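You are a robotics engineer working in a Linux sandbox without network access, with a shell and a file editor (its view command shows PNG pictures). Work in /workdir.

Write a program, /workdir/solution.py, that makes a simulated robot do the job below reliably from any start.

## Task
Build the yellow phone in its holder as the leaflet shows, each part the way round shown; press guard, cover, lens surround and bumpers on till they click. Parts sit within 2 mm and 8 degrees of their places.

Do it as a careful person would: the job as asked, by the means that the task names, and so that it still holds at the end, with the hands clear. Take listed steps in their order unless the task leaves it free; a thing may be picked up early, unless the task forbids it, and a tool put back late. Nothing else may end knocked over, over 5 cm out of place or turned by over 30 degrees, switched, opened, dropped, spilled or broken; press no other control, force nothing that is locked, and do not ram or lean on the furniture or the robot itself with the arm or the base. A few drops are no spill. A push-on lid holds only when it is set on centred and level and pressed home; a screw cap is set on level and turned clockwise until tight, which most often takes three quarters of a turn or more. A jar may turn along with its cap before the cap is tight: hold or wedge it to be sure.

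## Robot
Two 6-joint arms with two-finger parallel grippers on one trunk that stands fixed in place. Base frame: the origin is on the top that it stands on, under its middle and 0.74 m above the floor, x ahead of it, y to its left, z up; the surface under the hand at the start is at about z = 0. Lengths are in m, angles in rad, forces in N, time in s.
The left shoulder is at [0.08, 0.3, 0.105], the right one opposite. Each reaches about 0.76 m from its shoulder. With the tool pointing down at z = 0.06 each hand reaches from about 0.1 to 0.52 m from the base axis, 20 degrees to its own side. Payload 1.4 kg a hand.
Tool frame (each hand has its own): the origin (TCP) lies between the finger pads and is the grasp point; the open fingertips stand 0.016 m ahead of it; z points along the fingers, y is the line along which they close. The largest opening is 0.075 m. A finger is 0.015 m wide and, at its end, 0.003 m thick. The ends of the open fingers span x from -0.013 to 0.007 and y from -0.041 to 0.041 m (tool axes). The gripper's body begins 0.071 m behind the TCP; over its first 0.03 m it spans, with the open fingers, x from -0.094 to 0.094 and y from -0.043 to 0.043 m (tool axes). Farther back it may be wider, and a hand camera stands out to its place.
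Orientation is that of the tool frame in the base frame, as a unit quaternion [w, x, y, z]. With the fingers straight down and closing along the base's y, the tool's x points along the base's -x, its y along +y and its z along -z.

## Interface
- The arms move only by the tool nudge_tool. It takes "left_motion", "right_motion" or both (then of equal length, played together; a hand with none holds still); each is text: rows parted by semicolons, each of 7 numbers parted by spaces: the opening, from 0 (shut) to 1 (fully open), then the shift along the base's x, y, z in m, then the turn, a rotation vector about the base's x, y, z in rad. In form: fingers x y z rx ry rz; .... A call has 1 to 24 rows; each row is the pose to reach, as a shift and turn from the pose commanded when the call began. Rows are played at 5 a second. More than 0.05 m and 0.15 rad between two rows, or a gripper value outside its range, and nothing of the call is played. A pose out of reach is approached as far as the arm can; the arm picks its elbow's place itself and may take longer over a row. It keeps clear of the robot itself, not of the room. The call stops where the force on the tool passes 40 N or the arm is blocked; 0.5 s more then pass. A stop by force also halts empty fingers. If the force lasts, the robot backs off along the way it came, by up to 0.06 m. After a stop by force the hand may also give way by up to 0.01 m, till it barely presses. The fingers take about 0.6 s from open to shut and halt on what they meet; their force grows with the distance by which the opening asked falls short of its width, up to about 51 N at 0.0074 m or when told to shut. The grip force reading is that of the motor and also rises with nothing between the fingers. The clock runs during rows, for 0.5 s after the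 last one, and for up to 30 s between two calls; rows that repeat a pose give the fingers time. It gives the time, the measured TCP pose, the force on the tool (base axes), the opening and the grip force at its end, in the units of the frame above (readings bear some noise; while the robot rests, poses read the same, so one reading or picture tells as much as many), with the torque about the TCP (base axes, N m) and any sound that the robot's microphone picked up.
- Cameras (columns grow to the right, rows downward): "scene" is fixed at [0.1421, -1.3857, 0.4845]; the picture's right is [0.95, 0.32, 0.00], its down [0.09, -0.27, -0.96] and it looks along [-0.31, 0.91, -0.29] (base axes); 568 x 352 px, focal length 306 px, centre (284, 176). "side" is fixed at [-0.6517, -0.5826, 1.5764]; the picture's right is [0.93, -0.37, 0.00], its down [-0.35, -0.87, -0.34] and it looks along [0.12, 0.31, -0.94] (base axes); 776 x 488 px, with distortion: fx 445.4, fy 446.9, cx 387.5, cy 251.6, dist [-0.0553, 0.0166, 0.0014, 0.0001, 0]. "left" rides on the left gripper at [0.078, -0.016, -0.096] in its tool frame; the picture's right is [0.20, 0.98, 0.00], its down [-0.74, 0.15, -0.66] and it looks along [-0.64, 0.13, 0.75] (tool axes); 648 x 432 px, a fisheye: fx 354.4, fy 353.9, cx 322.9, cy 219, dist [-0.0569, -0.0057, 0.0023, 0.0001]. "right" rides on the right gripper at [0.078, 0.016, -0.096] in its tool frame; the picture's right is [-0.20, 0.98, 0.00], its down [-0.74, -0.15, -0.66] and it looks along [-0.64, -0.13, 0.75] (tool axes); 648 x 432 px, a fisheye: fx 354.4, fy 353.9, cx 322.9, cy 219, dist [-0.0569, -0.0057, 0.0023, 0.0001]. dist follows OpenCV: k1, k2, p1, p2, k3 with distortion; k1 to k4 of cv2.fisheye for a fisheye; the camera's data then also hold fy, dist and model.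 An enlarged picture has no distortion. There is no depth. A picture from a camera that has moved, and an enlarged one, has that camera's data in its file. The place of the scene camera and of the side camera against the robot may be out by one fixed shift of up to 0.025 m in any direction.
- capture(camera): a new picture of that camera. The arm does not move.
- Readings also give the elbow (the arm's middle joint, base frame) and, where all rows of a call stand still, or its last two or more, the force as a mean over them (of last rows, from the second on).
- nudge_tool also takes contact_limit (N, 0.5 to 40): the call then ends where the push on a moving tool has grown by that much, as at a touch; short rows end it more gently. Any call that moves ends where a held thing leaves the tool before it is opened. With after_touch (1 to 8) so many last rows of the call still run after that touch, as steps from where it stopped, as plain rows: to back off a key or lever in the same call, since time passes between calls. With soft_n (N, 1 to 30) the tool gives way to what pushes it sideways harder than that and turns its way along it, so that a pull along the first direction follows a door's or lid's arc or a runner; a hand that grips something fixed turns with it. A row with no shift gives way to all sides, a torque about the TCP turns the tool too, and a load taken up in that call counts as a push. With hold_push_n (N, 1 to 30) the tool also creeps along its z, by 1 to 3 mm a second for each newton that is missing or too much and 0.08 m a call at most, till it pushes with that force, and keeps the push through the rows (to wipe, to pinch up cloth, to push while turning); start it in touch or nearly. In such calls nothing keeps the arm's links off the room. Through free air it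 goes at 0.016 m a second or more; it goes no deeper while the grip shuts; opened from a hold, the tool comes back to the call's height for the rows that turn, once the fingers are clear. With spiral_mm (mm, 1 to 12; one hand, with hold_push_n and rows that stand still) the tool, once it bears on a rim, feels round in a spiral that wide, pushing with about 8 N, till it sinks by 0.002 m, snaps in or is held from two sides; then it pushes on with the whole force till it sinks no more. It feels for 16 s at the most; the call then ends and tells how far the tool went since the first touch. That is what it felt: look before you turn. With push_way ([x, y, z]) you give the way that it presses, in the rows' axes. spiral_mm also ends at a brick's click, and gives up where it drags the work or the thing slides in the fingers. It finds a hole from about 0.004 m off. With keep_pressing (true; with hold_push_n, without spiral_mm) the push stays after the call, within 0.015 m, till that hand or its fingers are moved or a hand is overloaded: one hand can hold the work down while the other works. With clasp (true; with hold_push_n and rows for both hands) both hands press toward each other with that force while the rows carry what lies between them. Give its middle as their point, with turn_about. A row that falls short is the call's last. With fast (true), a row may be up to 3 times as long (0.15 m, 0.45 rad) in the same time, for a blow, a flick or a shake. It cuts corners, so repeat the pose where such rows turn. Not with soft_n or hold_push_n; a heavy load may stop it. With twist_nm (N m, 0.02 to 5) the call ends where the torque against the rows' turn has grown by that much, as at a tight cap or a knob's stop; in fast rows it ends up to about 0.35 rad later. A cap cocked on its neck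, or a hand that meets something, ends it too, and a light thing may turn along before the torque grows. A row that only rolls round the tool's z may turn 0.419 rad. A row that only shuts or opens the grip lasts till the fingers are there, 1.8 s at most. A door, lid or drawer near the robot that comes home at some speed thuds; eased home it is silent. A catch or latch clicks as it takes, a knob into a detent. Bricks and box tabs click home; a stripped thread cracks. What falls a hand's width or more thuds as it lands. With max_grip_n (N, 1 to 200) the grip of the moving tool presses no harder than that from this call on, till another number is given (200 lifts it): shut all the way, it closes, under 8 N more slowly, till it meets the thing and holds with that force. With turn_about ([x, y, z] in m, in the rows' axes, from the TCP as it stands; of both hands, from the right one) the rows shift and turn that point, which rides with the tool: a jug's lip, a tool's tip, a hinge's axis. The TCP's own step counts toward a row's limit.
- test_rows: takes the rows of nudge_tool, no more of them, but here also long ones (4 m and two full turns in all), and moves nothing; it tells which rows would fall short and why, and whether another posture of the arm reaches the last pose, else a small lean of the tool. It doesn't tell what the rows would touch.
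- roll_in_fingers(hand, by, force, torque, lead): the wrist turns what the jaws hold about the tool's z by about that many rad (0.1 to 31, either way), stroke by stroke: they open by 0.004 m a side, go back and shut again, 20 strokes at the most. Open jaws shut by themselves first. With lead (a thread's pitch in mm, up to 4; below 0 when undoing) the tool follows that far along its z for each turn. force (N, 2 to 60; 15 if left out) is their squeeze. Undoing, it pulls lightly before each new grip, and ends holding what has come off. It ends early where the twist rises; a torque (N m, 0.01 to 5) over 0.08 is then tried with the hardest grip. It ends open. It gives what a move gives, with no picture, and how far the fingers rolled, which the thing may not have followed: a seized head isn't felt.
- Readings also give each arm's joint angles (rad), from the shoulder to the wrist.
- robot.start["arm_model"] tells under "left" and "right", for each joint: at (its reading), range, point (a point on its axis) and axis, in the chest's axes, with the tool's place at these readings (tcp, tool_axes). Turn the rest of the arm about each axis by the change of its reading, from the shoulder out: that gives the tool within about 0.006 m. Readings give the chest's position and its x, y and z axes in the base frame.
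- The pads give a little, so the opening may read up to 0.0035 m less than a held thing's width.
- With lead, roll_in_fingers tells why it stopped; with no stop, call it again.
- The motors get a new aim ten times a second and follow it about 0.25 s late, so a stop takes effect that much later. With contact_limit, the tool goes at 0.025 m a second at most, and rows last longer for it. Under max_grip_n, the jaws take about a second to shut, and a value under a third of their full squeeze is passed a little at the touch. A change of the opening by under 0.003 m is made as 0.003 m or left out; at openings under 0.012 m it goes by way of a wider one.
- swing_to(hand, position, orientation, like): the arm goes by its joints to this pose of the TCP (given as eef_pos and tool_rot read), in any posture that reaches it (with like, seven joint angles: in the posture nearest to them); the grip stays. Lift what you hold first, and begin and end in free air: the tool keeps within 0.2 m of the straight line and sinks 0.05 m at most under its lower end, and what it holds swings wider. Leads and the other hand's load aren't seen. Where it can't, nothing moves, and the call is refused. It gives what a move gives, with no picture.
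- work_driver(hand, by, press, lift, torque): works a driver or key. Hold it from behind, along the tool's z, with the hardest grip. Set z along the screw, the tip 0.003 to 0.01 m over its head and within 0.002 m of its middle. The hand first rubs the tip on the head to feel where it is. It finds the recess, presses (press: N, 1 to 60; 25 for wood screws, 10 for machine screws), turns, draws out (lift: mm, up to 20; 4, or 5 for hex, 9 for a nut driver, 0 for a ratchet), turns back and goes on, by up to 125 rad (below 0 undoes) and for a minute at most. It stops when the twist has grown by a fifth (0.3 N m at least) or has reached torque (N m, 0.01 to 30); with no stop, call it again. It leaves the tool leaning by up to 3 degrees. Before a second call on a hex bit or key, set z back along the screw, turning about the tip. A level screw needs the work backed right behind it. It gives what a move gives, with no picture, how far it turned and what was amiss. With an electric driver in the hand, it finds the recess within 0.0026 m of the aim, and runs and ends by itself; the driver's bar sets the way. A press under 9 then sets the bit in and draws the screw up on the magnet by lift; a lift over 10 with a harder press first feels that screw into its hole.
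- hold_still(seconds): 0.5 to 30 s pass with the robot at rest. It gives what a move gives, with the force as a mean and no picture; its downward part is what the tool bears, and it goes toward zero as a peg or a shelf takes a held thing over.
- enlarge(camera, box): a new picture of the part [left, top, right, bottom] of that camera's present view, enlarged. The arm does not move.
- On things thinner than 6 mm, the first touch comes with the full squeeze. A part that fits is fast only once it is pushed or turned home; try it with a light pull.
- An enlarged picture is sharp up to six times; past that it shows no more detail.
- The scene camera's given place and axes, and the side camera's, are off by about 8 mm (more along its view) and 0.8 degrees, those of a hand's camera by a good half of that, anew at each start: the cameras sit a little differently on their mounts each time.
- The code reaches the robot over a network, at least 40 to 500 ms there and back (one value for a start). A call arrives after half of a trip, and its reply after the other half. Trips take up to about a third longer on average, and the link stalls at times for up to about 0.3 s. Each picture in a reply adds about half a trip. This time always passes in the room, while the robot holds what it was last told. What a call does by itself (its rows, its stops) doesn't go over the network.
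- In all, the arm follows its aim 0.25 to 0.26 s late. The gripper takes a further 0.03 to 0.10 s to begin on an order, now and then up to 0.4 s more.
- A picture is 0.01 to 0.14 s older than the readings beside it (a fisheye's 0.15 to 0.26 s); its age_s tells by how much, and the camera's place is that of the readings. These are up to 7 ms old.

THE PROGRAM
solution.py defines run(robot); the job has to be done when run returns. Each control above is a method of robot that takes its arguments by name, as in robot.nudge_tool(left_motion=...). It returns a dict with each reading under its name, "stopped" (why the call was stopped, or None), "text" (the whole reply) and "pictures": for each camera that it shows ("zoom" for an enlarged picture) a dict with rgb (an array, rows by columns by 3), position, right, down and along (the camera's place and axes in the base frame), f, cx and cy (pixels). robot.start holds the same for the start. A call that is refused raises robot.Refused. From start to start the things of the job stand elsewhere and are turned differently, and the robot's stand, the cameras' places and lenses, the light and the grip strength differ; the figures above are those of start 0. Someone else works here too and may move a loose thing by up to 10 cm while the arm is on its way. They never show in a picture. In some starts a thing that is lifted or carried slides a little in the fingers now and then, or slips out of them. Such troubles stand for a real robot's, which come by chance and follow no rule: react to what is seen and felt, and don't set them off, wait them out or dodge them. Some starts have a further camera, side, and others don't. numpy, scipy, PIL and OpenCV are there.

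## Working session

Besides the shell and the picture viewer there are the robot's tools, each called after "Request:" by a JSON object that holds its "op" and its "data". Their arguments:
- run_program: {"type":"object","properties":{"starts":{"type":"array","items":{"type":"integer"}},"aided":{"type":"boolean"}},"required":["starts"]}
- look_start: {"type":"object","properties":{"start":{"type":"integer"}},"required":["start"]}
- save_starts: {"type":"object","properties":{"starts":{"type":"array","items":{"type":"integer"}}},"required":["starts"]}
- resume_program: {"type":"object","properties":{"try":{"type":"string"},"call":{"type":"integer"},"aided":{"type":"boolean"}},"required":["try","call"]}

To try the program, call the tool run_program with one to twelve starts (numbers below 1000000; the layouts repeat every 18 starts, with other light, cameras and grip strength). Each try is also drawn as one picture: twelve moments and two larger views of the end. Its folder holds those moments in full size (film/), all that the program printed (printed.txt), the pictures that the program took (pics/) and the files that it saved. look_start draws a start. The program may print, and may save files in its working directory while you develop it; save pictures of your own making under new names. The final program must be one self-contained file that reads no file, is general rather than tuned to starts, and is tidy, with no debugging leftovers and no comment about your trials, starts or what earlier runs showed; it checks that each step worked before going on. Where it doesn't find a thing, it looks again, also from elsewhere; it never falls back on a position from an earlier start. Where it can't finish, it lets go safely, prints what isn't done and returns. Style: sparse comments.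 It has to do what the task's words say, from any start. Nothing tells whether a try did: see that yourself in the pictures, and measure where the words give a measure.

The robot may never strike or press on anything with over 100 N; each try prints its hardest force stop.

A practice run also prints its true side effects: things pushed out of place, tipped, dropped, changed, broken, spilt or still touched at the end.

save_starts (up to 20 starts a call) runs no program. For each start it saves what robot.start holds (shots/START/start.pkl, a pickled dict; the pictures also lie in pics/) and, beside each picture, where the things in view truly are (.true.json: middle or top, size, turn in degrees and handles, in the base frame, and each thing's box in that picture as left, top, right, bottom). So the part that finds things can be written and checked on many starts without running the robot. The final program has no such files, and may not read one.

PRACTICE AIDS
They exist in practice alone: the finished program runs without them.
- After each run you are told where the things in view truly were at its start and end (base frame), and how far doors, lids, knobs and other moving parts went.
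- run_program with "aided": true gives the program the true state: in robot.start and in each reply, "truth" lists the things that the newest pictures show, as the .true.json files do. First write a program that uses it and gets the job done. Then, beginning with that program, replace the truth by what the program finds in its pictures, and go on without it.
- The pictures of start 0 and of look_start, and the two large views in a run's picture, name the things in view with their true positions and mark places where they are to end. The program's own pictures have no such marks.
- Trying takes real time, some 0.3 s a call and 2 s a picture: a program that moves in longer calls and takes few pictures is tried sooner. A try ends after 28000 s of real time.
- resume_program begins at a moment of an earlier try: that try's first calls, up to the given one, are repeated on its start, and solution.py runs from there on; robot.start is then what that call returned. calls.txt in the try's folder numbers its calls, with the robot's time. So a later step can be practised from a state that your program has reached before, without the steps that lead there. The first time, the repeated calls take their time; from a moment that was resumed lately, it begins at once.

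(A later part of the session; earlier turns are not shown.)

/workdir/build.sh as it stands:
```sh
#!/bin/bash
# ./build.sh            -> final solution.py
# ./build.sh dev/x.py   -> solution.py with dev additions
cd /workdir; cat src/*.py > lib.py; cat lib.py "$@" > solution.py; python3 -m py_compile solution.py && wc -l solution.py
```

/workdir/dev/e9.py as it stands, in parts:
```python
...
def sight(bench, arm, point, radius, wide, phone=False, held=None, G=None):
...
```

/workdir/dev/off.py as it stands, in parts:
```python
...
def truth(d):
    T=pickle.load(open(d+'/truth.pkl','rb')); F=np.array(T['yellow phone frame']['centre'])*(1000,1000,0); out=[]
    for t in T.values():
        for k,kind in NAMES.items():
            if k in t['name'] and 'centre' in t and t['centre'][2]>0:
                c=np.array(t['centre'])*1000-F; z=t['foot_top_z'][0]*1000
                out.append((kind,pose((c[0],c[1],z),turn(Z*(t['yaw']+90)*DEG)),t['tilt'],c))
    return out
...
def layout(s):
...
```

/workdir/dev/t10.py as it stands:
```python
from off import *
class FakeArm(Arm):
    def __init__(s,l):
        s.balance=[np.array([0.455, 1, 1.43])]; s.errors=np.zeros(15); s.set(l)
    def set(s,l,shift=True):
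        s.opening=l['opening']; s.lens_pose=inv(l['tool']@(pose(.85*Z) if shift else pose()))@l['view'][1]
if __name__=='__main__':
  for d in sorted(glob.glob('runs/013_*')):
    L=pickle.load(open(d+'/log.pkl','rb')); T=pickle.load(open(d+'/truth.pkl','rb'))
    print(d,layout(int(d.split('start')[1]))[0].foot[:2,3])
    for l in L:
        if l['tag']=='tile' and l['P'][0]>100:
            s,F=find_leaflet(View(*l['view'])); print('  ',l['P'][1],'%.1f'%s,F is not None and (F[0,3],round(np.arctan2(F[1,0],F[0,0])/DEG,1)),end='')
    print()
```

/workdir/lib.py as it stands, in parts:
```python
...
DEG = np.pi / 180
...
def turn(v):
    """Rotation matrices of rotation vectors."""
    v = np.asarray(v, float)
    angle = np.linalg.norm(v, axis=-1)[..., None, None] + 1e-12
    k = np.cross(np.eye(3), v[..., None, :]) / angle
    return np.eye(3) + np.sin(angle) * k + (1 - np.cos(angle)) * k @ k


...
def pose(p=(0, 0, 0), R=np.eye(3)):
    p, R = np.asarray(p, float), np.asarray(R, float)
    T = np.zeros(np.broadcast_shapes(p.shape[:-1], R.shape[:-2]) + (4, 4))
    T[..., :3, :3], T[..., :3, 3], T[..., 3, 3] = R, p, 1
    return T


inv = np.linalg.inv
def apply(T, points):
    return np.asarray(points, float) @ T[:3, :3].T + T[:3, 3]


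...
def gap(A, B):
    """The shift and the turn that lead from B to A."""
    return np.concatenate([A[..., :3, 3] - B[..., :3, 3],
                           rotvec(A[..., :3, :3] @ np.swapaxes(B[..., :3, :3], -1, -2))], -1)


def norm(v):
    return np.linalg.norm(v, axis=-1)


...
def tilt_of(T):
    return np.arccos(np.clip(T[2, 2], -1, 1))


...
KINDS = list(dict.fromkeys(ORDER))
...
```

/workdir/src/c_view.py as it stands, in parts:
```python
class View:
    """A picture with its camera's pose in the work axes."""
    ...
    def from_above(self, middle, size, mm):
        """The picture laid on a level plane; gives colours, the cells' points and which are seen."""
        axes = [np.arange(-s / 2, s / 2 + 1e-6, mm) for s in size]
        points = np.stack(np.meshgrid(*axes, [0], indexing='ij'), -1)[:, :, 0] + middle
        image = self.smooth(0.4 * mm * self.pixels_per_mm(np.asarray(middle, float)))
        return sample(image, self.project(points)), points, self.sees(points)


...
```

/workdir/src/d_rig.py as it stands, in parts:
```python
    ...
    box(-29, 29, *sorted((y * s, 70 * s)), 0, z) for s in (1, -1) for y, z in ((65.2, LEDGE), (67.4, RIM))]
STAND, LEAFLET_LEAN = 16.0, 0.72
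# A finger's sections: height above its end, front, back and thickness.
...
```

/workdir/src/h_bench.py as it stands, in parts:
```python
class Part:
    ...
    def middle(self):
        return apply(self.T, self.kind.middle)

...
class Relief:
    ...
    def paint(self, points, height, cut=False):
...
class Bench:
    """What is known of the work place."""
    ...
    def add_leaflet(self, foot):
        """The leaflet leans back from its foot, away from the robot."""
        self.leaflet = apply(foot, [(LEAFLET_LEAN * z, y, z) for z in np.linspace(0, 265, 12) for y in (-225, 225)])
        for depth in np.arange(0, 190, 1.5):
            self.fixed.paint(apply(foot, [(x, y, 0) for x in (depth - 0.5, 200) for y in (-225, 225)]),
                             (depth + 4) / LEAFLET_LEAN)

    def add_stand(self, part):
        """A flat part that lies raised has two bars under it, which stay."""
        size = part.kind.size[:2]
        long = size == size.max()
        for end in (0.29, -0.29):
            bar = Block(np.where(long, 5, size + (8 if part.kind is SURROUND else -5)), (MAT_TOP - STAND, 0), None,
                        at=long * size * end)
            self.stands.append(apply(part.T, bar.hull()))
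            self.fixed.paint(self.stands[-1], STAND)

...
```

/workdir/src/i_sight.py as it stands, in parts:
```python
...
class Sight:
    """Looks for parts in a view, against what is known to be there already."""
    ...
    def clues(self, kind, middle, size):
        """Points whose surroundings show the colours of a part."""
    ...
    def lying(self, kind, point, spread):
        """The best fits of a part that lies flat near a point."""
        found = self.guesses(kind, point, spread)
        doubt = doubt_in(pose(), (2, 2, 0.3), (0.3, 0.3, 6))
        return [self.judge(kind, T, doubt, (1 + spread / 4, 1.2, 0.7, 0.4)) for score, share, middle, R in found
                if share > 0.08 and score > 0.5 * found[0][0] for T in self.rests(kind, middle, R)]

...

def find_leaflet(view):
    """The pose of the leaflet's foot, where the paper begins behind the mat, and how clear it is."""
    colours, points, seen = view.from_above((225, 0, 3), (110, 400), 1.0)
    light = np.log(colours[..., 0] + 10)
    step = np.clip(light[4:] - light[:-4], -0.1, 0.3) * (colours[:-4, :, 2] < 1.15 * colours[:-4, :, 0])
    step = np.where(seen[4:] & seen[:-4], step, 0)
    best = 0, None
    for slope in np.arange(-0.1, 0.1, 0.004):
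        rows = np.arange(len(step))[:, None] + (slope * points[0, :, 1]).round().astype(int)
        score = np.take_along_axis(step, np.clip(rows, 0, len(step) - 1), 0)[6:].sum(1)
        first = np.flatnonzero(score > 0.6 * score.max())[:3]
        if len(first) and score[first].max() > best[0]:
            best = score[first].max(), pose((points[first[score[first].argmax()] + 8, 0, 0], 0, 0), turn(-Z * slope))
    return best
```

```bash
cd /workdir && python3 - <<'E'
s=open('src/i_sight.py').read()
a=s.index('def find_leaflet')
s=s[:a]+'''def find_leaflet(views):
    """The pose of the leaflet's foot, where the paper begins behind the mat, or None."""
    steps, count = 0, 0
    for view in views:
        colours, points, seen = view.from_above((225, 0, LEAFLET_FOOT), (110, 640), 1.0)
        light = np.log(colours[..., 0] + 10)
        seen = seen[4:] & seen[:-4] & (norm(points[4:] - view.eye) < 400)
        steps += np.clip(light[4:] - light[:-4], -0.1, 0.3) * (colours[:-4, :, 2] < 1.15 * colours[:-4, :, 0]) * seen
        count += seen
    steps = (steps - 0.1 * count) / np.maximum(count, 1)
    best = 20, None
    for slope in np.arange(-0.1, 0.1, 0.004):
        rows = np.arange(len(steps))[:, None] + (slope * points[0, :, 1]).round().astype(int)
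        sums = np.take_along_axis(steps, np.clip(rows, 0, len(steps) - 1), 0).cumsum(1)
        score = sums[:, 420:] - sums[:, :-420]
        score[np.argmax(score.max(1) > 0.6 * score.max()) + 3:] = 0
        i, j = np.unravel_index(score.argmax(), score.shape)
        if score[i, j] > best[0]:
            foot = pose((points[i + 2, 0, 0], 0, 0), turn(-Z * slope))
            best = score[i, j], foot @ pose(Y * points[0, j + 210, 1])
    return best[1]


def overlap(a, b):
    """Whether two found parts claim the same room."""
    def inside(p, q):
        return (abs(apply(inv(p.T), q.middle) - p.kind.middle) < p.kind.middle + p.kind.size * (0.5, 0.5, 0) + 4).all()
    return inside(a, b) or inside(b, a)


def sift(sight, kinds, middle, size):
    """All fits of these kinds of part that a view suggests."""
    found = []
    for kind in kinds:
        for point in sight.clues(kind, middle, size)[:6 if kind.radius < 15 else 2]:
            found += sight.lying(kind, point, 3 + kind.radius / 4)
    return [part for part in found if part.share > 0.1 and part.support > 0.25]
'''
open('src/i_sight.py','w').write(s)
def sub(f,a,b):
    s=open(f).read(); assert a in s,(f,a); open(f,'w').write(s.replace(a,b,1))
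sub('src/d_rig.py','STAND, LEAFLET_LEAN = 16.0, 0.72','STAND, LEAFLET_FOOT, LEAFLET_LEAN = 16.0, 6.5, 0.72')
s=open('src/h_bench.py').read()
a=s.index("        self.leaflet = apply(foot"); b=s.index("    def add_stand")
s=s[:a]+'''        self.leaflet = apply(foot, [(LEAFLET_LEAN * max(z - LEAFLET_FOOT, 0), y, z)
                                    for z in np.linspace(0, 265, 40) for y in (-214, 214)])
        for depth in np.arange(0, 190, 1.0):
            self.fixed.paint(apply(foot, [(x, y, 0) for x in (depth - 0.5, 200) for y in (-216, 216)]),
                             LEAFLET_FOOT + 1.04 * depth / LEAFLET_LEAN + 1)

'''+s[b:]
open('src/h_bench.py','w').write(s)
E
./build.sh; cat > dev/t11.py <<'E'
from t10 import *
for s in sys.argv[1:]:
    d='runs/013_start'+s; L=[l for l in pickle.load(open(d+'/log.pkl','rb')) if l['tag']=='tile']; tr=truth(d)
    b=Bench(); t0=time.time(); F=find_leaflet([View(*l['view']) for l in L]); print(d,F[:2,3],layout(int(s))[0].foot[:2,3],time.time()-t0); b.add_leaflet(F)
    arms={}; found=[]
    for i,l in enumerate(L):
        a=arms.setdefault(l['side'],FakeArm(l)); a.set(l); t0=time.time(); sg=Sight(View(*l['view']),a,b); t1=time.time()
        f=sift(sg,KINDS,l['P'],(300,300)); print('%.1f+%.1f'%(t1-t0,time.time()-t1),end=' ')
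        for p in f: p.i=i
        found+=f
    print(); keep=[]
    for p in sorted(found,key=lambda p:-p.worth):
        if any(overlap(p,q) for q in keep): continue
        keep.append(p); k,T,tilt,c=min(tr,key=lambda t:norm(t[3]-p.middle))
        yaw=(gap(p.T,T)[5]/DEG+180/(k.symmetry or 360))%(360/(k.symmetry or 360))-180/(k.symmetry or 360)
        print('  %-16s v%2d w%5.0f sh%.2f su%.2f'%(p.kind.name,p.i,p.worth,p.share,p.support),p.middle.round(),'t%.0f'%(tilt_of(p.T)/DEG), ('err %.1f yaw %.0f t%d'%(norm(p.middle-c),yaw,tilt) if k is p.kind and norm(p.middle-c)<15 else 'FALSE %s %.0f'%(k.name,norm(p.middle-c))))
    print('  missed',[(k.name,c) for k,T,t,c in tr if not any(p.kind is k and norm(p.middle-c)<15 for p in keep)])
E
python3 dev/t11.py 16 6
```

```text
1268 solution.py
runs/013_start16 [205.07   3.  ] [205.5   1. ] 0.3211643695831299
0.2+0.7 0.1+1.8 0.2+1.4 0.1+1.5 0.1+0.4 0.1+0.2 0.1+1.1 0.1+0.6 0.2+1.5 0.1+1.6 0.1+1.6 0.1+0.9 0.1+0.6 0.1+1.4 0.2+1.0 
  cover            v 8 w 7004 sh0.80 su0.49 [113.   4.  11.] t0 err 9.2 yaw -0 t0
  cover            v 8 w 6747 sh0.79 su0.42 [109.  -0.  19.] t0 err 0.9 yaw 0 t0
  battery          v 9 w 3249 sh0.63 su0.89 [ 126. -162.   13.] t0 err 0.6 yaw -0 t0
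  guard            v 3 w 2401 sh0.77 su0.98 [ 80. 205.  18.] t0 err 0.3 yaw -0 t0
  logic board      v 3 w 1443 sh0.54 su0.70 [ 80. 135.  17.] t0 err 0.6 yaw -1 t0
  guard            v 6 w 1427 sh0.74 su0.56 [ 86. 201.  11.] t0 err 10.0 yaw -0 t0
  logic board      v 6 w 1257 sh0.59 su0.63 [ 85. 130.  11.] t0 err 10.5 yaw -1 t0
  lens surround    v13 w  563 sh0.49 su0.80 [  95. -215.   18.] t0 err 0.6 yaw -0 t0
  loudspeaker      v13 w  524 sh0.70 su0.67 [  44. -191.   12.] t0 err 0.6 yaw -1 t0
  port board       v10 w  451 sh0.62 su0.68 [  -5. -170.   18.] t0 err 0.3 yaw -0 t0
  port board       v10 w  433 sh0.61 su0.68 [  -2. -170.   11.] t0 err 7.6 yaw -0 t0
  lens surround    v13 w  315 sh0.49 su0.57 [ 101. -214.   11.] t0 err 9.2 yaw -1 t0
  earpiece         v11 w  301 sh0.58 su0.81 [-142.  -62.   12.] t0 err 0.3 yaw 1 t0
  bumper           v 0 w  232 sh0.37 su0.94 [-109. -123.   12.] t180 err 0.7 yaw 0 t0
  vibration motor  v11 w  206 sh0.64 su0.62 [ -74. -102.   12.] t0 err 0.4 yaw -2 t0
  selfie camera    v 7 w  193 sh0.53 su0.63 [144. 219.  12.] t0 err 0.2 yaw 1 t0
  blue camera      v 8 w  187 sh0.41 su0.69 [192.   1.   4.] t180 err 0.3 yaw -0 t180
  bumper           v 0 w  183 sh0.37 su0.83 [-135. -150.   12.] t180 err 0.7 yaw -0 t0
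  vibration motor  v 1 w  134 sh0.47 su0.58 [182. -35.   3.] t0 FALSE large camera 11
  selfie camera    v13 w   57 sh0.39 su0.33 [  36. -429.    5.] t90 FALSE lens surround 223
  vibration motor  v 9 w   53 sh0.29 su0.31 [168. -39.  14.] t90 FALSE large camera 10
  selfie camera    v13 w   49 sh0.20 su0.40 [  17. -418.    5.] t90 FALSE lens surround 218
  large camera     v 1 w   45 sh0.17 su0.30 [160. -21.  16.] t90 FALSE large camera 19
  selfie camera    v13 w   39 sh0.30 su0.28 [  92. -445.    3.] t180 FALSE lens surround 230
  bumper           v13 w   28 sh0.22 su0.31 [  81. -393.    5.] t90 FALSE lens surround 179
  missed [('large camera', array([174., -32.,  10.])), ('bumper', array([-243.,  182.,    3.])), ('bumper', array([-232., -131.,    3.]))]
runs/013_start6 [205.88  43.99] [205.5  43. ] 0.2697107791900635
0.1+0.8 0.1+1.7 0.1+1.2 0.1+1.5 0.1+0.6 0.1+0.2 0.1+0.9 0.1+0.5 0.1+1.5 0.1+1.3 0.1+1.5 0.1+1.0 0.1+0.8 0.1+1.2 0.1+0.6 
  cover            v 8 w 7335 sh0.76 su0.87 [110.   0.  18.] t0 err 0.8 yaw 0 t0
  cover            v 1 w 5729 sh0.74 su0.63 [119.  -5.  11.] t1 err 12.9 yaw -0 t0
  battery          v10 w 3121 sh0.63 su0.80 [  66. -147.   13.] t0 err 0.3 yaw -0 t0
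  guard            v 3 w 2449 sh0.78 su0.96 [ 80. 205.  18.] t0 err 0.2 yaw -0 t0
  guard            v 6 w 1277 sh0.75 su0.41 [ 85. 203.  11.] t0 err 8.8 yaw 1 t0
  logic board      v 2 w  660 sh0.58 su0.50 [ 81. 135.  17.] t0 err 1.0 yaw -0 t0
  logic board      v 2 w  656 sh0.55 su0.53 [ 84. 133.  10.] t0 err 8.9 yaw -0 t0
  lens surround    v13 w  613 sh0.47 su0.75 [  95. -215.   18.] t0 err 0.5 yaw -0 t0
  loudspeaker      v10 w  562 sh0.62 su0.80 [ 157. -108.   12.] t0 err 0.5 yaw -2 t0
  port board       v10 w  516 sh0.65 su0.75 [  -5. -170.   18.] t0 err 0.2 yaw -0 t0
  port board       v10 w  407 sh0.62 su0.65 [  -2. -169.   11.] t0 err 7.5 yaw -1 t0
  lens surround    v13 w  370 sh0.47 su0.58 [ 101. -213.   11.] t0 err 9.3 yaw -0 t0
  bumper           v11 w  293 sh0.75 su0.93 [-163. -168.    3.] t0 err 0.5 yaw 0 t0
  bumper           v12 w  256 sh0.62 su0.99 [-120. -240.   12.] t180 err 0.2 yaw 0 t0
  earpiece         v 4 w  238 sh0.53 su0.87 [-187.   48.    3.] t0 err 0.6 yaw -1 t0
  vibration motor  v11 w  212 sh0.63 su0.58 [-128. -108.   12.] t0 err 0.4 yaw -1 t0
  large camera     v 7 w  200 sh0.23 su0.70 [200. 232.   4.] t180 err 1.0 yaw -0 t180
  blue camera      v 3 w  189 sh0.54 su0.73 [ 51. 257.   6.] t90 err 0.9 yaw 21 t90
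  bumper           v 0 w  181 sh0.61 su0.80 [-93.  44.  12.] t180 err 0.5 yaw 0 t0
  selfie camera    v 1 w  180 sh0.63 su0.58 [34. 95. 12.] t0 err 0.3 yaw 3 t0
  selfie camera    v12 w   84 sh0.55 su0.36 [  23. -444.    5.] t90 FALSE lens surround 240
  selfie camera    v13 w   45 sh0.26 su0.48 [  20. -415.    5.] t90 FALSE lens surround 214
  bumper           v13 w   29 sh0.25 su0.29 [  78. -389.    5.] t90 FALSE lens surround 175
  bumper           v13 w   22 sh0.18 su0.31 [  89. -436.    5.] t90 FALSE lens surround 222
  missed [('bumper', array([-221., -228.,    3.]))]
```

```bash
cd /workdir && ls && ls src dev runs && wc -l src/*.py && cat build.sh
```

```text
__pycache__
build.sh
dev
lib.py
pics
runs
shots
solution.py
src
start0
truth_all.txt
dev:
base0.py
colours.pkl
common.py
crop.py
e1.py
e10.py
e2.py
e3.py
e4.py
e5.py
e6.py
e7.py
e8.py
e9.py
fitfinger.py
fitframe.py
fitparts.py
lsheet.py
off.py
sheet.py
t1.py
t10.py
t11.py
t2.py
t3.py
t4.py
t5.py
t6.py
t7.py
t8.py
t9.py
vis0.py

runs:
002_start1
003_start0
004_start0
005_start0
006_start0
007_start1
008_start1
009_start0
009_start1
009_start2
010_start1
011_start1
012_start1
013_start12
013_start14
013_start15
013_start16
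013_start6
014_start1
014_start4
015_start1
016_start1

src:
a_geometry.py
b_shapes.py
c_view.py
d_rig.py
e_arm.py
f_locate.py
g_parts.py
h_bench.py
i_sight.py
j_plan.py
k_work.py
  100 src/a_geometry.py
  142 src/b_shapes.py
  117 src/c_view.py
   85 src/d_rig.py
  252 src/e_arm.py
   66 src/f_locate.py
   64 src/g_parts.py
  115 src/h_bench.py
  221 src/i_sight.py
  106 src/j_plan.py
    0 src/k_work.py
 1268 total
#!/bin/bash
# ./build.sh            -> final solution.py
# ./build.sh dev/x.py   -> solution.py with dev additions
cd /workdir; cat src/*.py > lib.py; cat lib.py "$@" > solution.py; python3 -m py_compile solution.py && wc -l solution.py
```

```bash
cd /workdir && cat src/a_geometry.py src/b_shapes.py src/c_view.py src/d_rig.py
```

```text
"""Builds the yellow phone. Lengths are in mm and poses are 4 x 4 matrices.

Work axes: the origin lies on the table under the phone's middle, y points to its camera end.
Tool axes: the robot's, with the origin moved to the very end of the fingers.
"""
import cv2
import numpy as np
from scipy.optimize import least_squares
from scipy.spatial import ConvexHull
from scipy.spatial.transform import Rotation

X, Y, Z = np.eye(3)
DOWN = np.diag([-1.0, 1.0, -1.0])
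DEG = np.pi / 180


class Trouble(Exception):
    """A step did not work out."""


def turn(v):
    """Rotation matrices of rotation vectors."""
    v = np.asarray(v, float)
    angle = np.linalg.norm(v, axis=-1)[..., None, None] + 1e-12
    k = np.cross(np.eye(3), v[..., None, :]) / angle
    return np.eye(3) + np.sin(angle) * k + (1 - np.cos(angle)) * k @ k


def rotvec(R):
    return Rotation.from_matrix(R).as_rotvec()


def pose(p=(0, 0, 0), R=np.eye(3)):
    p, R = np.asarray(p, float), np.asarray(R, float)
    T = np.zeros(np.broadcast_shapes(p.shape[:-1], R.shape[:-2]) + (4, 4))
    T[..., :3, :3], T[..., :3, 3], T[..., 3, 3] = R, p, 1
    return T


inv = np.linalg.inv


def apply(T, points):
    return np.asarray(points, float) @ T[:3, :3].T + T[:3, 3]


def shifted(T, shift=(0, 0, 0), spin=(0, 0, 0)):
    """T shifted, and turned about its own origin, in the outer axes."""
    return pose(T[..., :3, 3] + shift, turn(spin) @ T[..., :3, :3])


def gap(A, B):
    """The shift and the turn that lead from B to A."""
    return np.concatenate([A[..., :3, 3] - B[..., :3, 3],
                           rotvec(A[..., :3, :3] @ np.swapaxes(B[..., :3, :3], -1, -2))], -1)


def norm(v):
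    return np.linalg.norm(v, axis=-1)


def unit(v):
    return v / (norm(v)[..., None] + 1e-12)


def tilt_of(T):
    return np.arccos(np.clip(T[2, 2], -1, 1))


def solid(points):
    """The planes of the points' convex hull."""
    return np.unique(ConvexHull(points).equations.round(5), axis=0)


def box(x0, x1, y0, y1, z0, z1):
    return np.array([[-1, 0, 0, x0], [1, 0, 0, -x1], [0, -1, 0, y0], [0, 1, 0, -y1],
                     [0, 0, -1, z0], [0, 0, 1, -z1]], float)


def placed(solids, T):
    return [s @ inv(T) for s in solids]


def clearance(points, solids):
    """How far the points lie outside the solids; below 0 inside."""
    out = np.full(points.shape[:-1], 99.0)
    for s in solids:
        out = np.minimum(out, (points @ s[:, :3].T + s[:, 3]).max(-1))
    return out


def hidden(points, eye, solids, skin=0.0):
    """Which points have one of the solids between them and the eye."""
    out = np.zeros(len(points), bool)
    ray = unit(eye - points)
    for s in solids:
        speed = ray @ s[:, :3].T + 1e-9
        t = -(points @ s[:, :3].T + s[:, 3] + skin) / speed
        out |= np.maximum(np.where(speed < 0, t, 0).max(1), 0) < np.where(speed > 0, t, 1e9).min(1)
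    return out


class Block:
    """An upright block with rounded corners; a flat one is a mark on the block under it."""

    def __init__(self, size, z, colour, at=(0, 0), corner=0.0, bevel=0.0, side=None, hollow=False):
        self.half, self.z, self.at = np.array(size, float) / 2, z, np.array(at, float)
        self.corner, self.bevel = max(corner, bevel), bevel
        self.colour, self.side, self.hollow = colour, side or colour, hollow

    def outline(self, step):
        """Points round the block, with their outward normals and the length each stands for."""
        rows = []
        core = self.half - self.corner
        for k in range(4):
            out = turn(Z * k * np.pi / 2)[:2, 0]
            along = np.array([-out[1], out[0]])
            depth, reach = abs(out) @ self.half, abs(along) @ core
            n = int(np.ceil(2 * reach / step - 1e-6))
            for t in (np.arange(n) + 0.5) / max(n, 1) * 2 - 1:
                rows.append([*(out * depth + along * reach * t), *out, 2 * reach / n])
            n = int(np.ceil(self.corner * np.pi / 2 / min(step, 2.0))) if self.corner > 0.8 else 0
            for a in (k + (np.arange(n) + 0.5) / max(n, 1)) * np.pi / 2:
                d = np.array([np.cos(a), np.sin(a)])
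                rows.append([*((out + along) * core + d * self.corner), *d, self.corner * np.pi / 2 / n])
        rows = np.array(rows)
        flat = np.zeros((len(rows), 1))
        return np.hstack([rows[:, :2] + self.at, flat]), np.hstack([rows[:, 2:4], flat]), rows[:, 4]

    def planes(self):
        a = np.arange(0, 360, 22.5 if self.corner > 2 else 45 if self.corner > 0.8 else 90) * DEG
        n = np.c_[np.cos(a), np.sin(a)]
        reach = abs(n) @ (self.half - self.corner) + self.corner + n @ self.at
        return np.vstack([np.c_[n, 0 * a, -reach], [0, 0, -1, self.z[0]], [0, 0, 1, -self.z[1]]])

    def hull(self):
        if self.corner > 0.8:
            ring = self.outline(2 * self.half.max())[0]
        else:
            ring = np.array([(*(self.at + self.half * (i, j)), 0) for i in (1, -1) for j in (1, -1)])
        return np.vstack([ring + Z * z for z in self.z])

    def covers(self, points):
        q = np.maximum(abs(points[:, :2] - self.at) - self.half + self.corner, 0)
        return norm(q) <= self.corner + 1e-6


class Shape:
    """Edges, coloured surface points and solids of a thing made of blocks."""

    def __init__(self, blocks, step=1.0, patch=1.2, walls=None):
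        self.blocks = blocks
        self.solids = walls or [b.planes() for b in blocks if b.z[1] > b.z[0] and not b.hollow]
        self.skin = 0.12 + 0.3 * max(b.bevel for b in blocks)
        self.edges = np.vstack([e for i in range(len(blocks)) for e in self.block_edges(i, step)])
        self.faces = np.vstack([f for i in range(len(blocks)) for f in self.block_faces(i, patch)])

    def block_edges(self, i, step):
        """Rows of: point, the normals of both faces, radius, kind, block."""
        b = self.blocks[i]
        P, N, _ = b.outline(step)
        N = -N if b.hollow else N
        up = np.tile(Z, (len(P), 1))

        def rows(points, n1, n2, radius, kind):
            return np.c_[points, n1, n2, np.tile([radius, kind, i], (len(points), 1))]

        if b.z[0] == b.z[1]:
            yield rows(P + Z * b.z[1], up, N, 0, FOOT)
            return
        yield rows(P - N * b.bevel + Z * (b.z[1] - b.bevel), up, N, b.bevel, RIDGE)
        if i == 0:
            yield rows(P - N * b.bevel + Z * (b.z[0] + b.bevel), -up, N, b.bevel, RIDGE)
        else:
            yield rows(P + Z * b.z[0], N, up, 0, FOOT)
        heights = np.arange(b.z[0] + 1, b.z[1] - 0.7, step)[:, None]
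        if len(heights) and not b.hollow:
            for sx, sy in ((1, 1), (1, -1), (-1, 1), (-1, -1)):
                axis = np.r_[b.at + (b.half - b.corner) * (sx, sy), 0] + heights * Z
                yield rows(axis, 0 * axis + sx * X, 0 * axis + sy * Y, b.corner, RIDGE)

    def block_faces(self, i, step):
        """Rows of: point, normal, area, colour."""
        b = self.blocks[i]
        if b.colour is None:
            yield np.zeros((0, 8))
            return

        def rows(points, normal, area, colour):
            return np.c_[points, normal + 0 * points, area + 0 * points[:, 0], np.full(len(points), colour)]

        n = np.ceil(2 * b.half / step).astype(int)
        grid = (np.mgrid[:n[0], :n[1]].reshape(2, -1).T + 0.5) / n * 2 * b.half - b.half + b.at
        grid = np.c_[grid, np.zeros(len(grid))]
        grid = grid[b.covers(grid)]
        top = grid
        for later in self.blocks[i + 1:]:
            if later.hollow:
                grid = grid[~later.covers(grid)]
            if later.z[1] >= b.z[1] >= later.z[0]:
                top = top[~later.covers(top)]
        yield rows(top + Z * b.z[1], Z, np.prod(2 * b.half / n), b.colour)
        if i == 0:
            yield rows(grid + Z * b.z[0], -Z, np.prod(2 * b.half / n), b.side)
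        height = b.z[1] - b.z[0]
        P, N, length = b.outline(step)
        for k in range(levels := int(np.ceil(height / step))):
            yield rows(P + Z * (b.z[0] + height * (k + 0.5) / levels), N, length * height / levels, b.side)

    def visible_edges(self, T, eye, others=()):
        """Points, tangents, a direction out of the thing, whether on its silhouette, and rows."""
        eye_here = apply(inv(T), eye)
        E = self.edges
        P, n1, n2, radius = E[:, :3], E[:, 3:6], E[:, 6:9], E[:, 9:10]
        ray = unit(eye_here - P)
        f1, f2 = (ray * n1).sum(1), (ray * n2).sum(1)
        tangent = np.cross(n1, n2)
        ridge = E[:, 10] == RIDGE
        rim = ridge & (f1 * f2 < 0)
        crease = ridge & (np.minimum(f1, f2) > 0.12) & (radius[:, 0] < 0.9)
        out = unit(np.cross(tangent, ray))
        out *= np.sign((out * np.where(rim[:, None], n1 + n2, n2 - n1 * ridge[:, None])).sum(1))[:, None]
        out[~ridge] *= np.sign((out * (n2 * (n1[:, 2:] > 0.5) + n1 * (n1[:, 2:] < 0.5))).sum(1))[~ridge, None]
        P = P + radius * np.where(rim[:, None], out, unit(n1 + n2))
        rows = np.flatnonzero(rim | crease | (~ridge & (f1 > 0.1)))
        rows = rows[~hidden(P[rows], eye_here, self.solids, self.skin)]
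        rows = rows[~hidden(apply(T, P[rows]), eye, others)]
        R = T[:3, :3].T
        return apply(T, P[rows]), tangent[rows] @ R, out[rows] @ R, rim[rows], rows

    def visible_faces(self, T, eye, others=()):
        """Points, the area that each shows, its colour and how far it faces up."""
        eye_here = apply(inv(T), eye)
        F = self.faces
        facing = (unit(eye_here - F[:, :3]) * F[:, 3:6]).sum(1)
        rows = np.flatnonzero(facing > 0.05)
        rows = rows[~hidden(F[rows, :3], eye_here, self.solids, 0.12)]
        rows = rows[~hidden(apply(T, F[rows, :3]), eye, others)]
        return apply(T, F[rows, :3]), F[rows, 6] * facing[rows], F[rows, 7].astype(int), F[rows, 3:6] @ T[2, :3]


RIDGE, FOOT = 0, 1


class View:
    """A picture with its camera's pose in the work axes."""

    def __init__(self, picture, T):
        self.rgb, self.T = picture.get('rgb'), T
        self.f = np.array([picture['f'], picture.get('fy', picture['f'])])
        self.centre = np.array([picture['cx'], picture['cy']]) - 0.5
        self.dist = picture.get('dist')
        self.blurred = {}

    @property
    def eye(self):
        return self.T[:3, 3]

    def project(self, points):
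        v = (points - self.eye) @ self.T[:3, :3]
        if self.dist is None:
            return v[..., :2] / np.maximum(v[..., 2:], 1e-3) * self.f + self.centre
        r = norm(v[..., :2]) + 1e-9
        a = np.arctan2(r, v[..., 2])
        a = a * np.polyval([*self.dist[::-1], 1], np.minimum(a * a, 2))
        return v[..., :2] * (a / r)[..., None] * self.f + self.centre

    def inside(self, uv, margin=2):
        return ((uv >= margin) & (uv < np.array(self.rgb.shape[1::-1]) - 1 - margin)).all(-1)

    def sees(self, points):
        return self.inside(self.project(points)) & (unit(points - self.eye) @ self.T[:3, 2] > 0.62)

    def pixels_per_mm(self, point):
        across = unit(np.cross(point - self.eye, self.T[:3, 1]))
        return norm(self.project(point + across) - self.project(point))

    def smooth(self, sigma):
        sigma = max(round(2 * sigma) / 2, 0.7)
        if sigma not in self.blurred:
            self.blurred[sigma] = cv2.GaussianBlur(self.rgb.astype(np.float32), (0, 0), sigma)
        return self.blurred[sigma]

    def from_above(self, middle, size, mm):
        """The picture laid on a level plane; gives colours, the cells' points and which are seen."""
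        axes = [np.arange(-s / 2, s / 2 + 1e-6, mm) for s in size]
        points = np.stack(np.meshgrid(*axes, [0], indexing='ij'), -1)[:, :, 0] + middle
        image = self.smooth(0.4 * mm * self.pixels_per_mm(np.asarray(middle, float)))
        return sample(image, self.project(points)), points, self.sees(points)


def sample(image, uv):
    """Interpolated image values at a table of pixel positions."""
    return cv2.remap(image, np.ascontiguousarray(uv, np.float32), None, cv2.INTER_LINEAR,
                     borderMode=cv2.BORDER_REPLICATE)


def yellowness(rgb):
    return (rgb[..., 0] + rgb[..., 1]) / 2 - rgb[..., 2] - 2 * np.maximum(0, rgb[..., 0] - 1.6 * rgb[..., 1])


def find_edges(view, points, tangents, outward, reach, contrast, grain=0.0):
    """For each model point the best step in the picture across its edge, within reach (mm)."""
    uv = view.project(points)
    along = unit(view.project(points + 0.1 * tangents) - uv)
    normal = along[:, ::-1] * (1, -1)
    normal *= np.sign(((view.project(points + 0.1 * outward) - uv) * normal).sum(1))[:, None]
    scale = view.pixels_per_mm(points.mean(0))
    span = max(reach * scale, 1.5)
    step = max(0.5, span / 12, grain * scale)
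    s = np.arange(-round(span / step) - 4, round(span / step) + 5) * step
    line = uv[:, None] + normal[:, None] * s[:, None]
    image = view.smooth(1.3 * step)
    stride = along[:, None] * max(1.2, (0.2 + 3 * grain) * scale)
    profile = sum(sample(image, line + k * stride) for k in (-1, 0, 1)) / 3
    strength = contrast(profile[:, :-6], profile[:, 3:-3], profile[:, 6:])
    s = s[3:-3]
    peak = np.zeros_like(strength)
    inner = strength[:, 1:-1]
    peak[:, 1:-1] = np.maximum(inner, 0) * ((inner >= strength[:, 2:]) & (inner >= strength[:, :-2]))
    best = np.clip((np.sqrt(peak) * (1 - 0.5 * (s / s[-1]) ** 2)).argmax(1), 1, len(s) - 2)
    i = np.arange(len(uv))
    a, b, c = strength[i, best - 1], strength[i, best], strength[i, best + 1]
    offset = s[best] + step * np.clip(0.5 * (a - c) / np.minimum(a - 2 * b + c, -1e-3), -0.5, 0.5)
    seen = view.inside(line[:, 0]) & view.inside(line[:, -1])
    return uv + normal * offset[:, None], normal, peak[i, best] * seen, seen, scale


class Fit:
    """A pose refined on picture edges, with its information matrix and the share of edges met."""

    def __init__(self, view, edges, T, doubt, reaches, prior=None, grain=0.0):
        prior = T if prior is None else prior
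        stiffness = np.diag(np.asarray(doubt, float) ** -2) if np.ndim(doubt) == 1 else inv(doubt)
        self.T, self.support, self.count, self.information = T, 0.0, 0, np.zeros((6, 6))
        for reach in reaches:
            points, tangents, outward, trust, contrast = edges(self.T)
            if len(points) < 8:
                break
            found, normal, strength, seen, scale = find_edges(view, points, tangents, outward, reach, contrast, grain)
            body = apply(inv(self.T), points)
            weight = trust * np.clip((strength - 5) / 20, 0, 1)
            sigma = max(reach / 4, 0.35 / scale, 0.05)
            for _ in range(4):
                points = apply(self.T, body)
                uv = view.project(points)
                miss = ((found - uv) * normal).sum(1) / scale
                slope = np.stack([((view.project(points + 0.01 * e) - uv) * normal).sum(1)
                                  for e in np.eye(3)], 1) / (0.01 * scale)
                J = np.hstack([slope, np.cross(points - self.T[:3, 3], slope)])
                w = weight / (1 + (miss / (1.5 * sigma)) ** 2) ** 2 / (3 * sigma) ** 2
                self.information = J.T * w @ J
                move = np.linalg.solve(self.information + stiffness,
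                                       J.T @ (w * miss) + stiffness @ gap(prior, self.T))
                self.T = shifted(self.T, move[:3], move[3:])
            met = (strength > 9) & (abs(miss) < max(0.2, 0.8 / scale))
            self.count = int(met.sum())
            self.support = (trust * met).sum() / max((trust * seen).sum(), 1)
        self.covariance = inv(self.information + stiffness)


MAT_TOP, FLOOR, PARTITION, LEDGE, RIM = 9.0, 13.3, 17.2, 21.7, 23.5
MAT = Block((320, 500), (0, MAT_TOP), None, at=(10, 0), corner=10)
OUTER = Block((66, 140), (MAT_TOP, RIM), None, corner=8.1)
INNER = Block((60.06, 134.72), (LEDGE, RIM), None, corner=5.67)
BAY = Block((56.4, 130.4), (PARTITION, LEDGE), None)
HOLDER = [Block((94, 76), (MAT_TOP, 20), None), Block((46, 168), (MAT_TOP, 20), None)]
WALLS = [box(*sorted((x * s, 33 * s)), -66, 66, 0, z) for s in (1, -1) for x, z in ((28.2, LEDGE), (30, RIM))] + [
    box(-29, 29, *sorted((y * s, 70 * s)), 0, z) for s in (1, -1) for y, z in ((65.2, LEDGE), (67.4, RIM))]
STAND, LEAFLET_FOOT, LEAFLET_LEAN = 16.0, 6.5, 0.72
# A finger's sections: height above its end, front, back and thickness.
FINGER = np.array([(0, 5.6, -5.6, 2.8), (0.85, 5.6, -5.6, 2.82), (21.85, 5.6, -24, 6.75), (76, 26, -42, 30)])


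def rim_edges(eye, covered):
    """Points of the yellow rim's outline, with their normals."""
    P, N, _ = OUTER.outline(1.5)
    far = ((eye - P) * N).sum(1) < 0
    Q, M, _ = INNER.outline(1.5)
    wall_shows = (((eye - Q) * M).sum(1) < 0) & (not covered)
    return np.vstack([np.c_[P + Z * RIM, N][far], np.c_[Q + Z * np.where(wall_shows, LEDGE, RIM)[:, None], -M]])


def mat_edges(eye):
    P, N, _ = MAT.outline(5.0)
    near = ((eye - P) * N).sum(1) > 0
    return np.c_[P + Z * (MAT_TOP - 0.8 * near)[:, None], N][abs(N).max(1) > 0.999]


def grid_lines():
    """Points of the lines printed on the mat, with their normals."""
    rows = []
    for across, along, i in ((X, Y, 0), (Y, X, 1)):
        spans = MAT.half - 20
        for line in np.arange(-spans[i], spans[i] + 1, 20):
            for t in np.arange(-spans[1 - i] + 2.5, spans[1 - i], 5):
                rows.append([*(across * line + along * t + (*MAT.at, MAT_TOP)), *across])
    rows = np.array(rows)
    return rows[~Block((100, 170), (0, 0), None).covers(rows)]


GRID = grid_lines()


def rig_contrast(kind):
    """How clearly a picture shows the rim (kind 0), the mat's edge (1) or a grid line (2)."""
    def contrast(inner, middle, outer):
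        step = inner - outer
        sides = np.minimum(inner[..., 1], outer[..., 1])
        on_mat = middle[..., 2] > 1.3 * middle[..., 0]
        line = 900 * (sides - middle[..., 1]) / (sides + 20) * on_mat * (norm(step) < 15)
        return np.choose(kind[:, None], [yellowness(inner) - yellowness(outer), step[..., 2] - step[..., 0], line])
    return contrast


def finger_section(up):
    return [np.interp(up, FINGER[:, 0], column) for column in FINGER.T[1:]]


def finger_edges(opening):
    """The fingers' outline as their own camera sees it, in the tool's axes."""
    rows = []
    for s in (1, -1):
        def corner(rear, outer, up):
            up += FINGER[1, 0]
            front, back, thick = finger_section(up)
            return np.array([back if rear else front - 0.015 * up, s * (opening / 2 + outer * thick), -up])
        for a, b, out, n in ((corner(0, 1, 1.5), corner(0, 1, 17), s * Y, 16),
                             (corner(1, 0, 2), corner(1, 0, 18), -s * Y, 16),
                             (corner(1, 0, 0) + X, corner(0, 0, 0) - X, -s * Y, 10),
                             (corner(0, 0.45, 0), corner(0, 0.8, 0), Z, 5)):
            rows += [np.r_[p, unit(b - a), out] for p in np.linspace(a, b, n)]
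    return np.hsplit(np.array(rows), 3)


def finger_hulls(opening, margin):
    """The corners of the fingers' lower and upper halves, in the tool's axes."""
    corners = [[(x, opening / 2 + y, margin - up) for x in (front + margin, back - margin) for y in (-margin, thick + margin)]
               for up, front, back, thick in FINGER[1:]]
    return [np.array(corners[i] + corners[i + 1]) * (1, side, 1) for i in (0, 1) for side in (1, -1)]


def finger_solids(opening, margin=0.0):
    return [solid(points) for points in finger_hulls(opening, margin)] + [box(-20, 30, -70, 70, -140, -72)]
```

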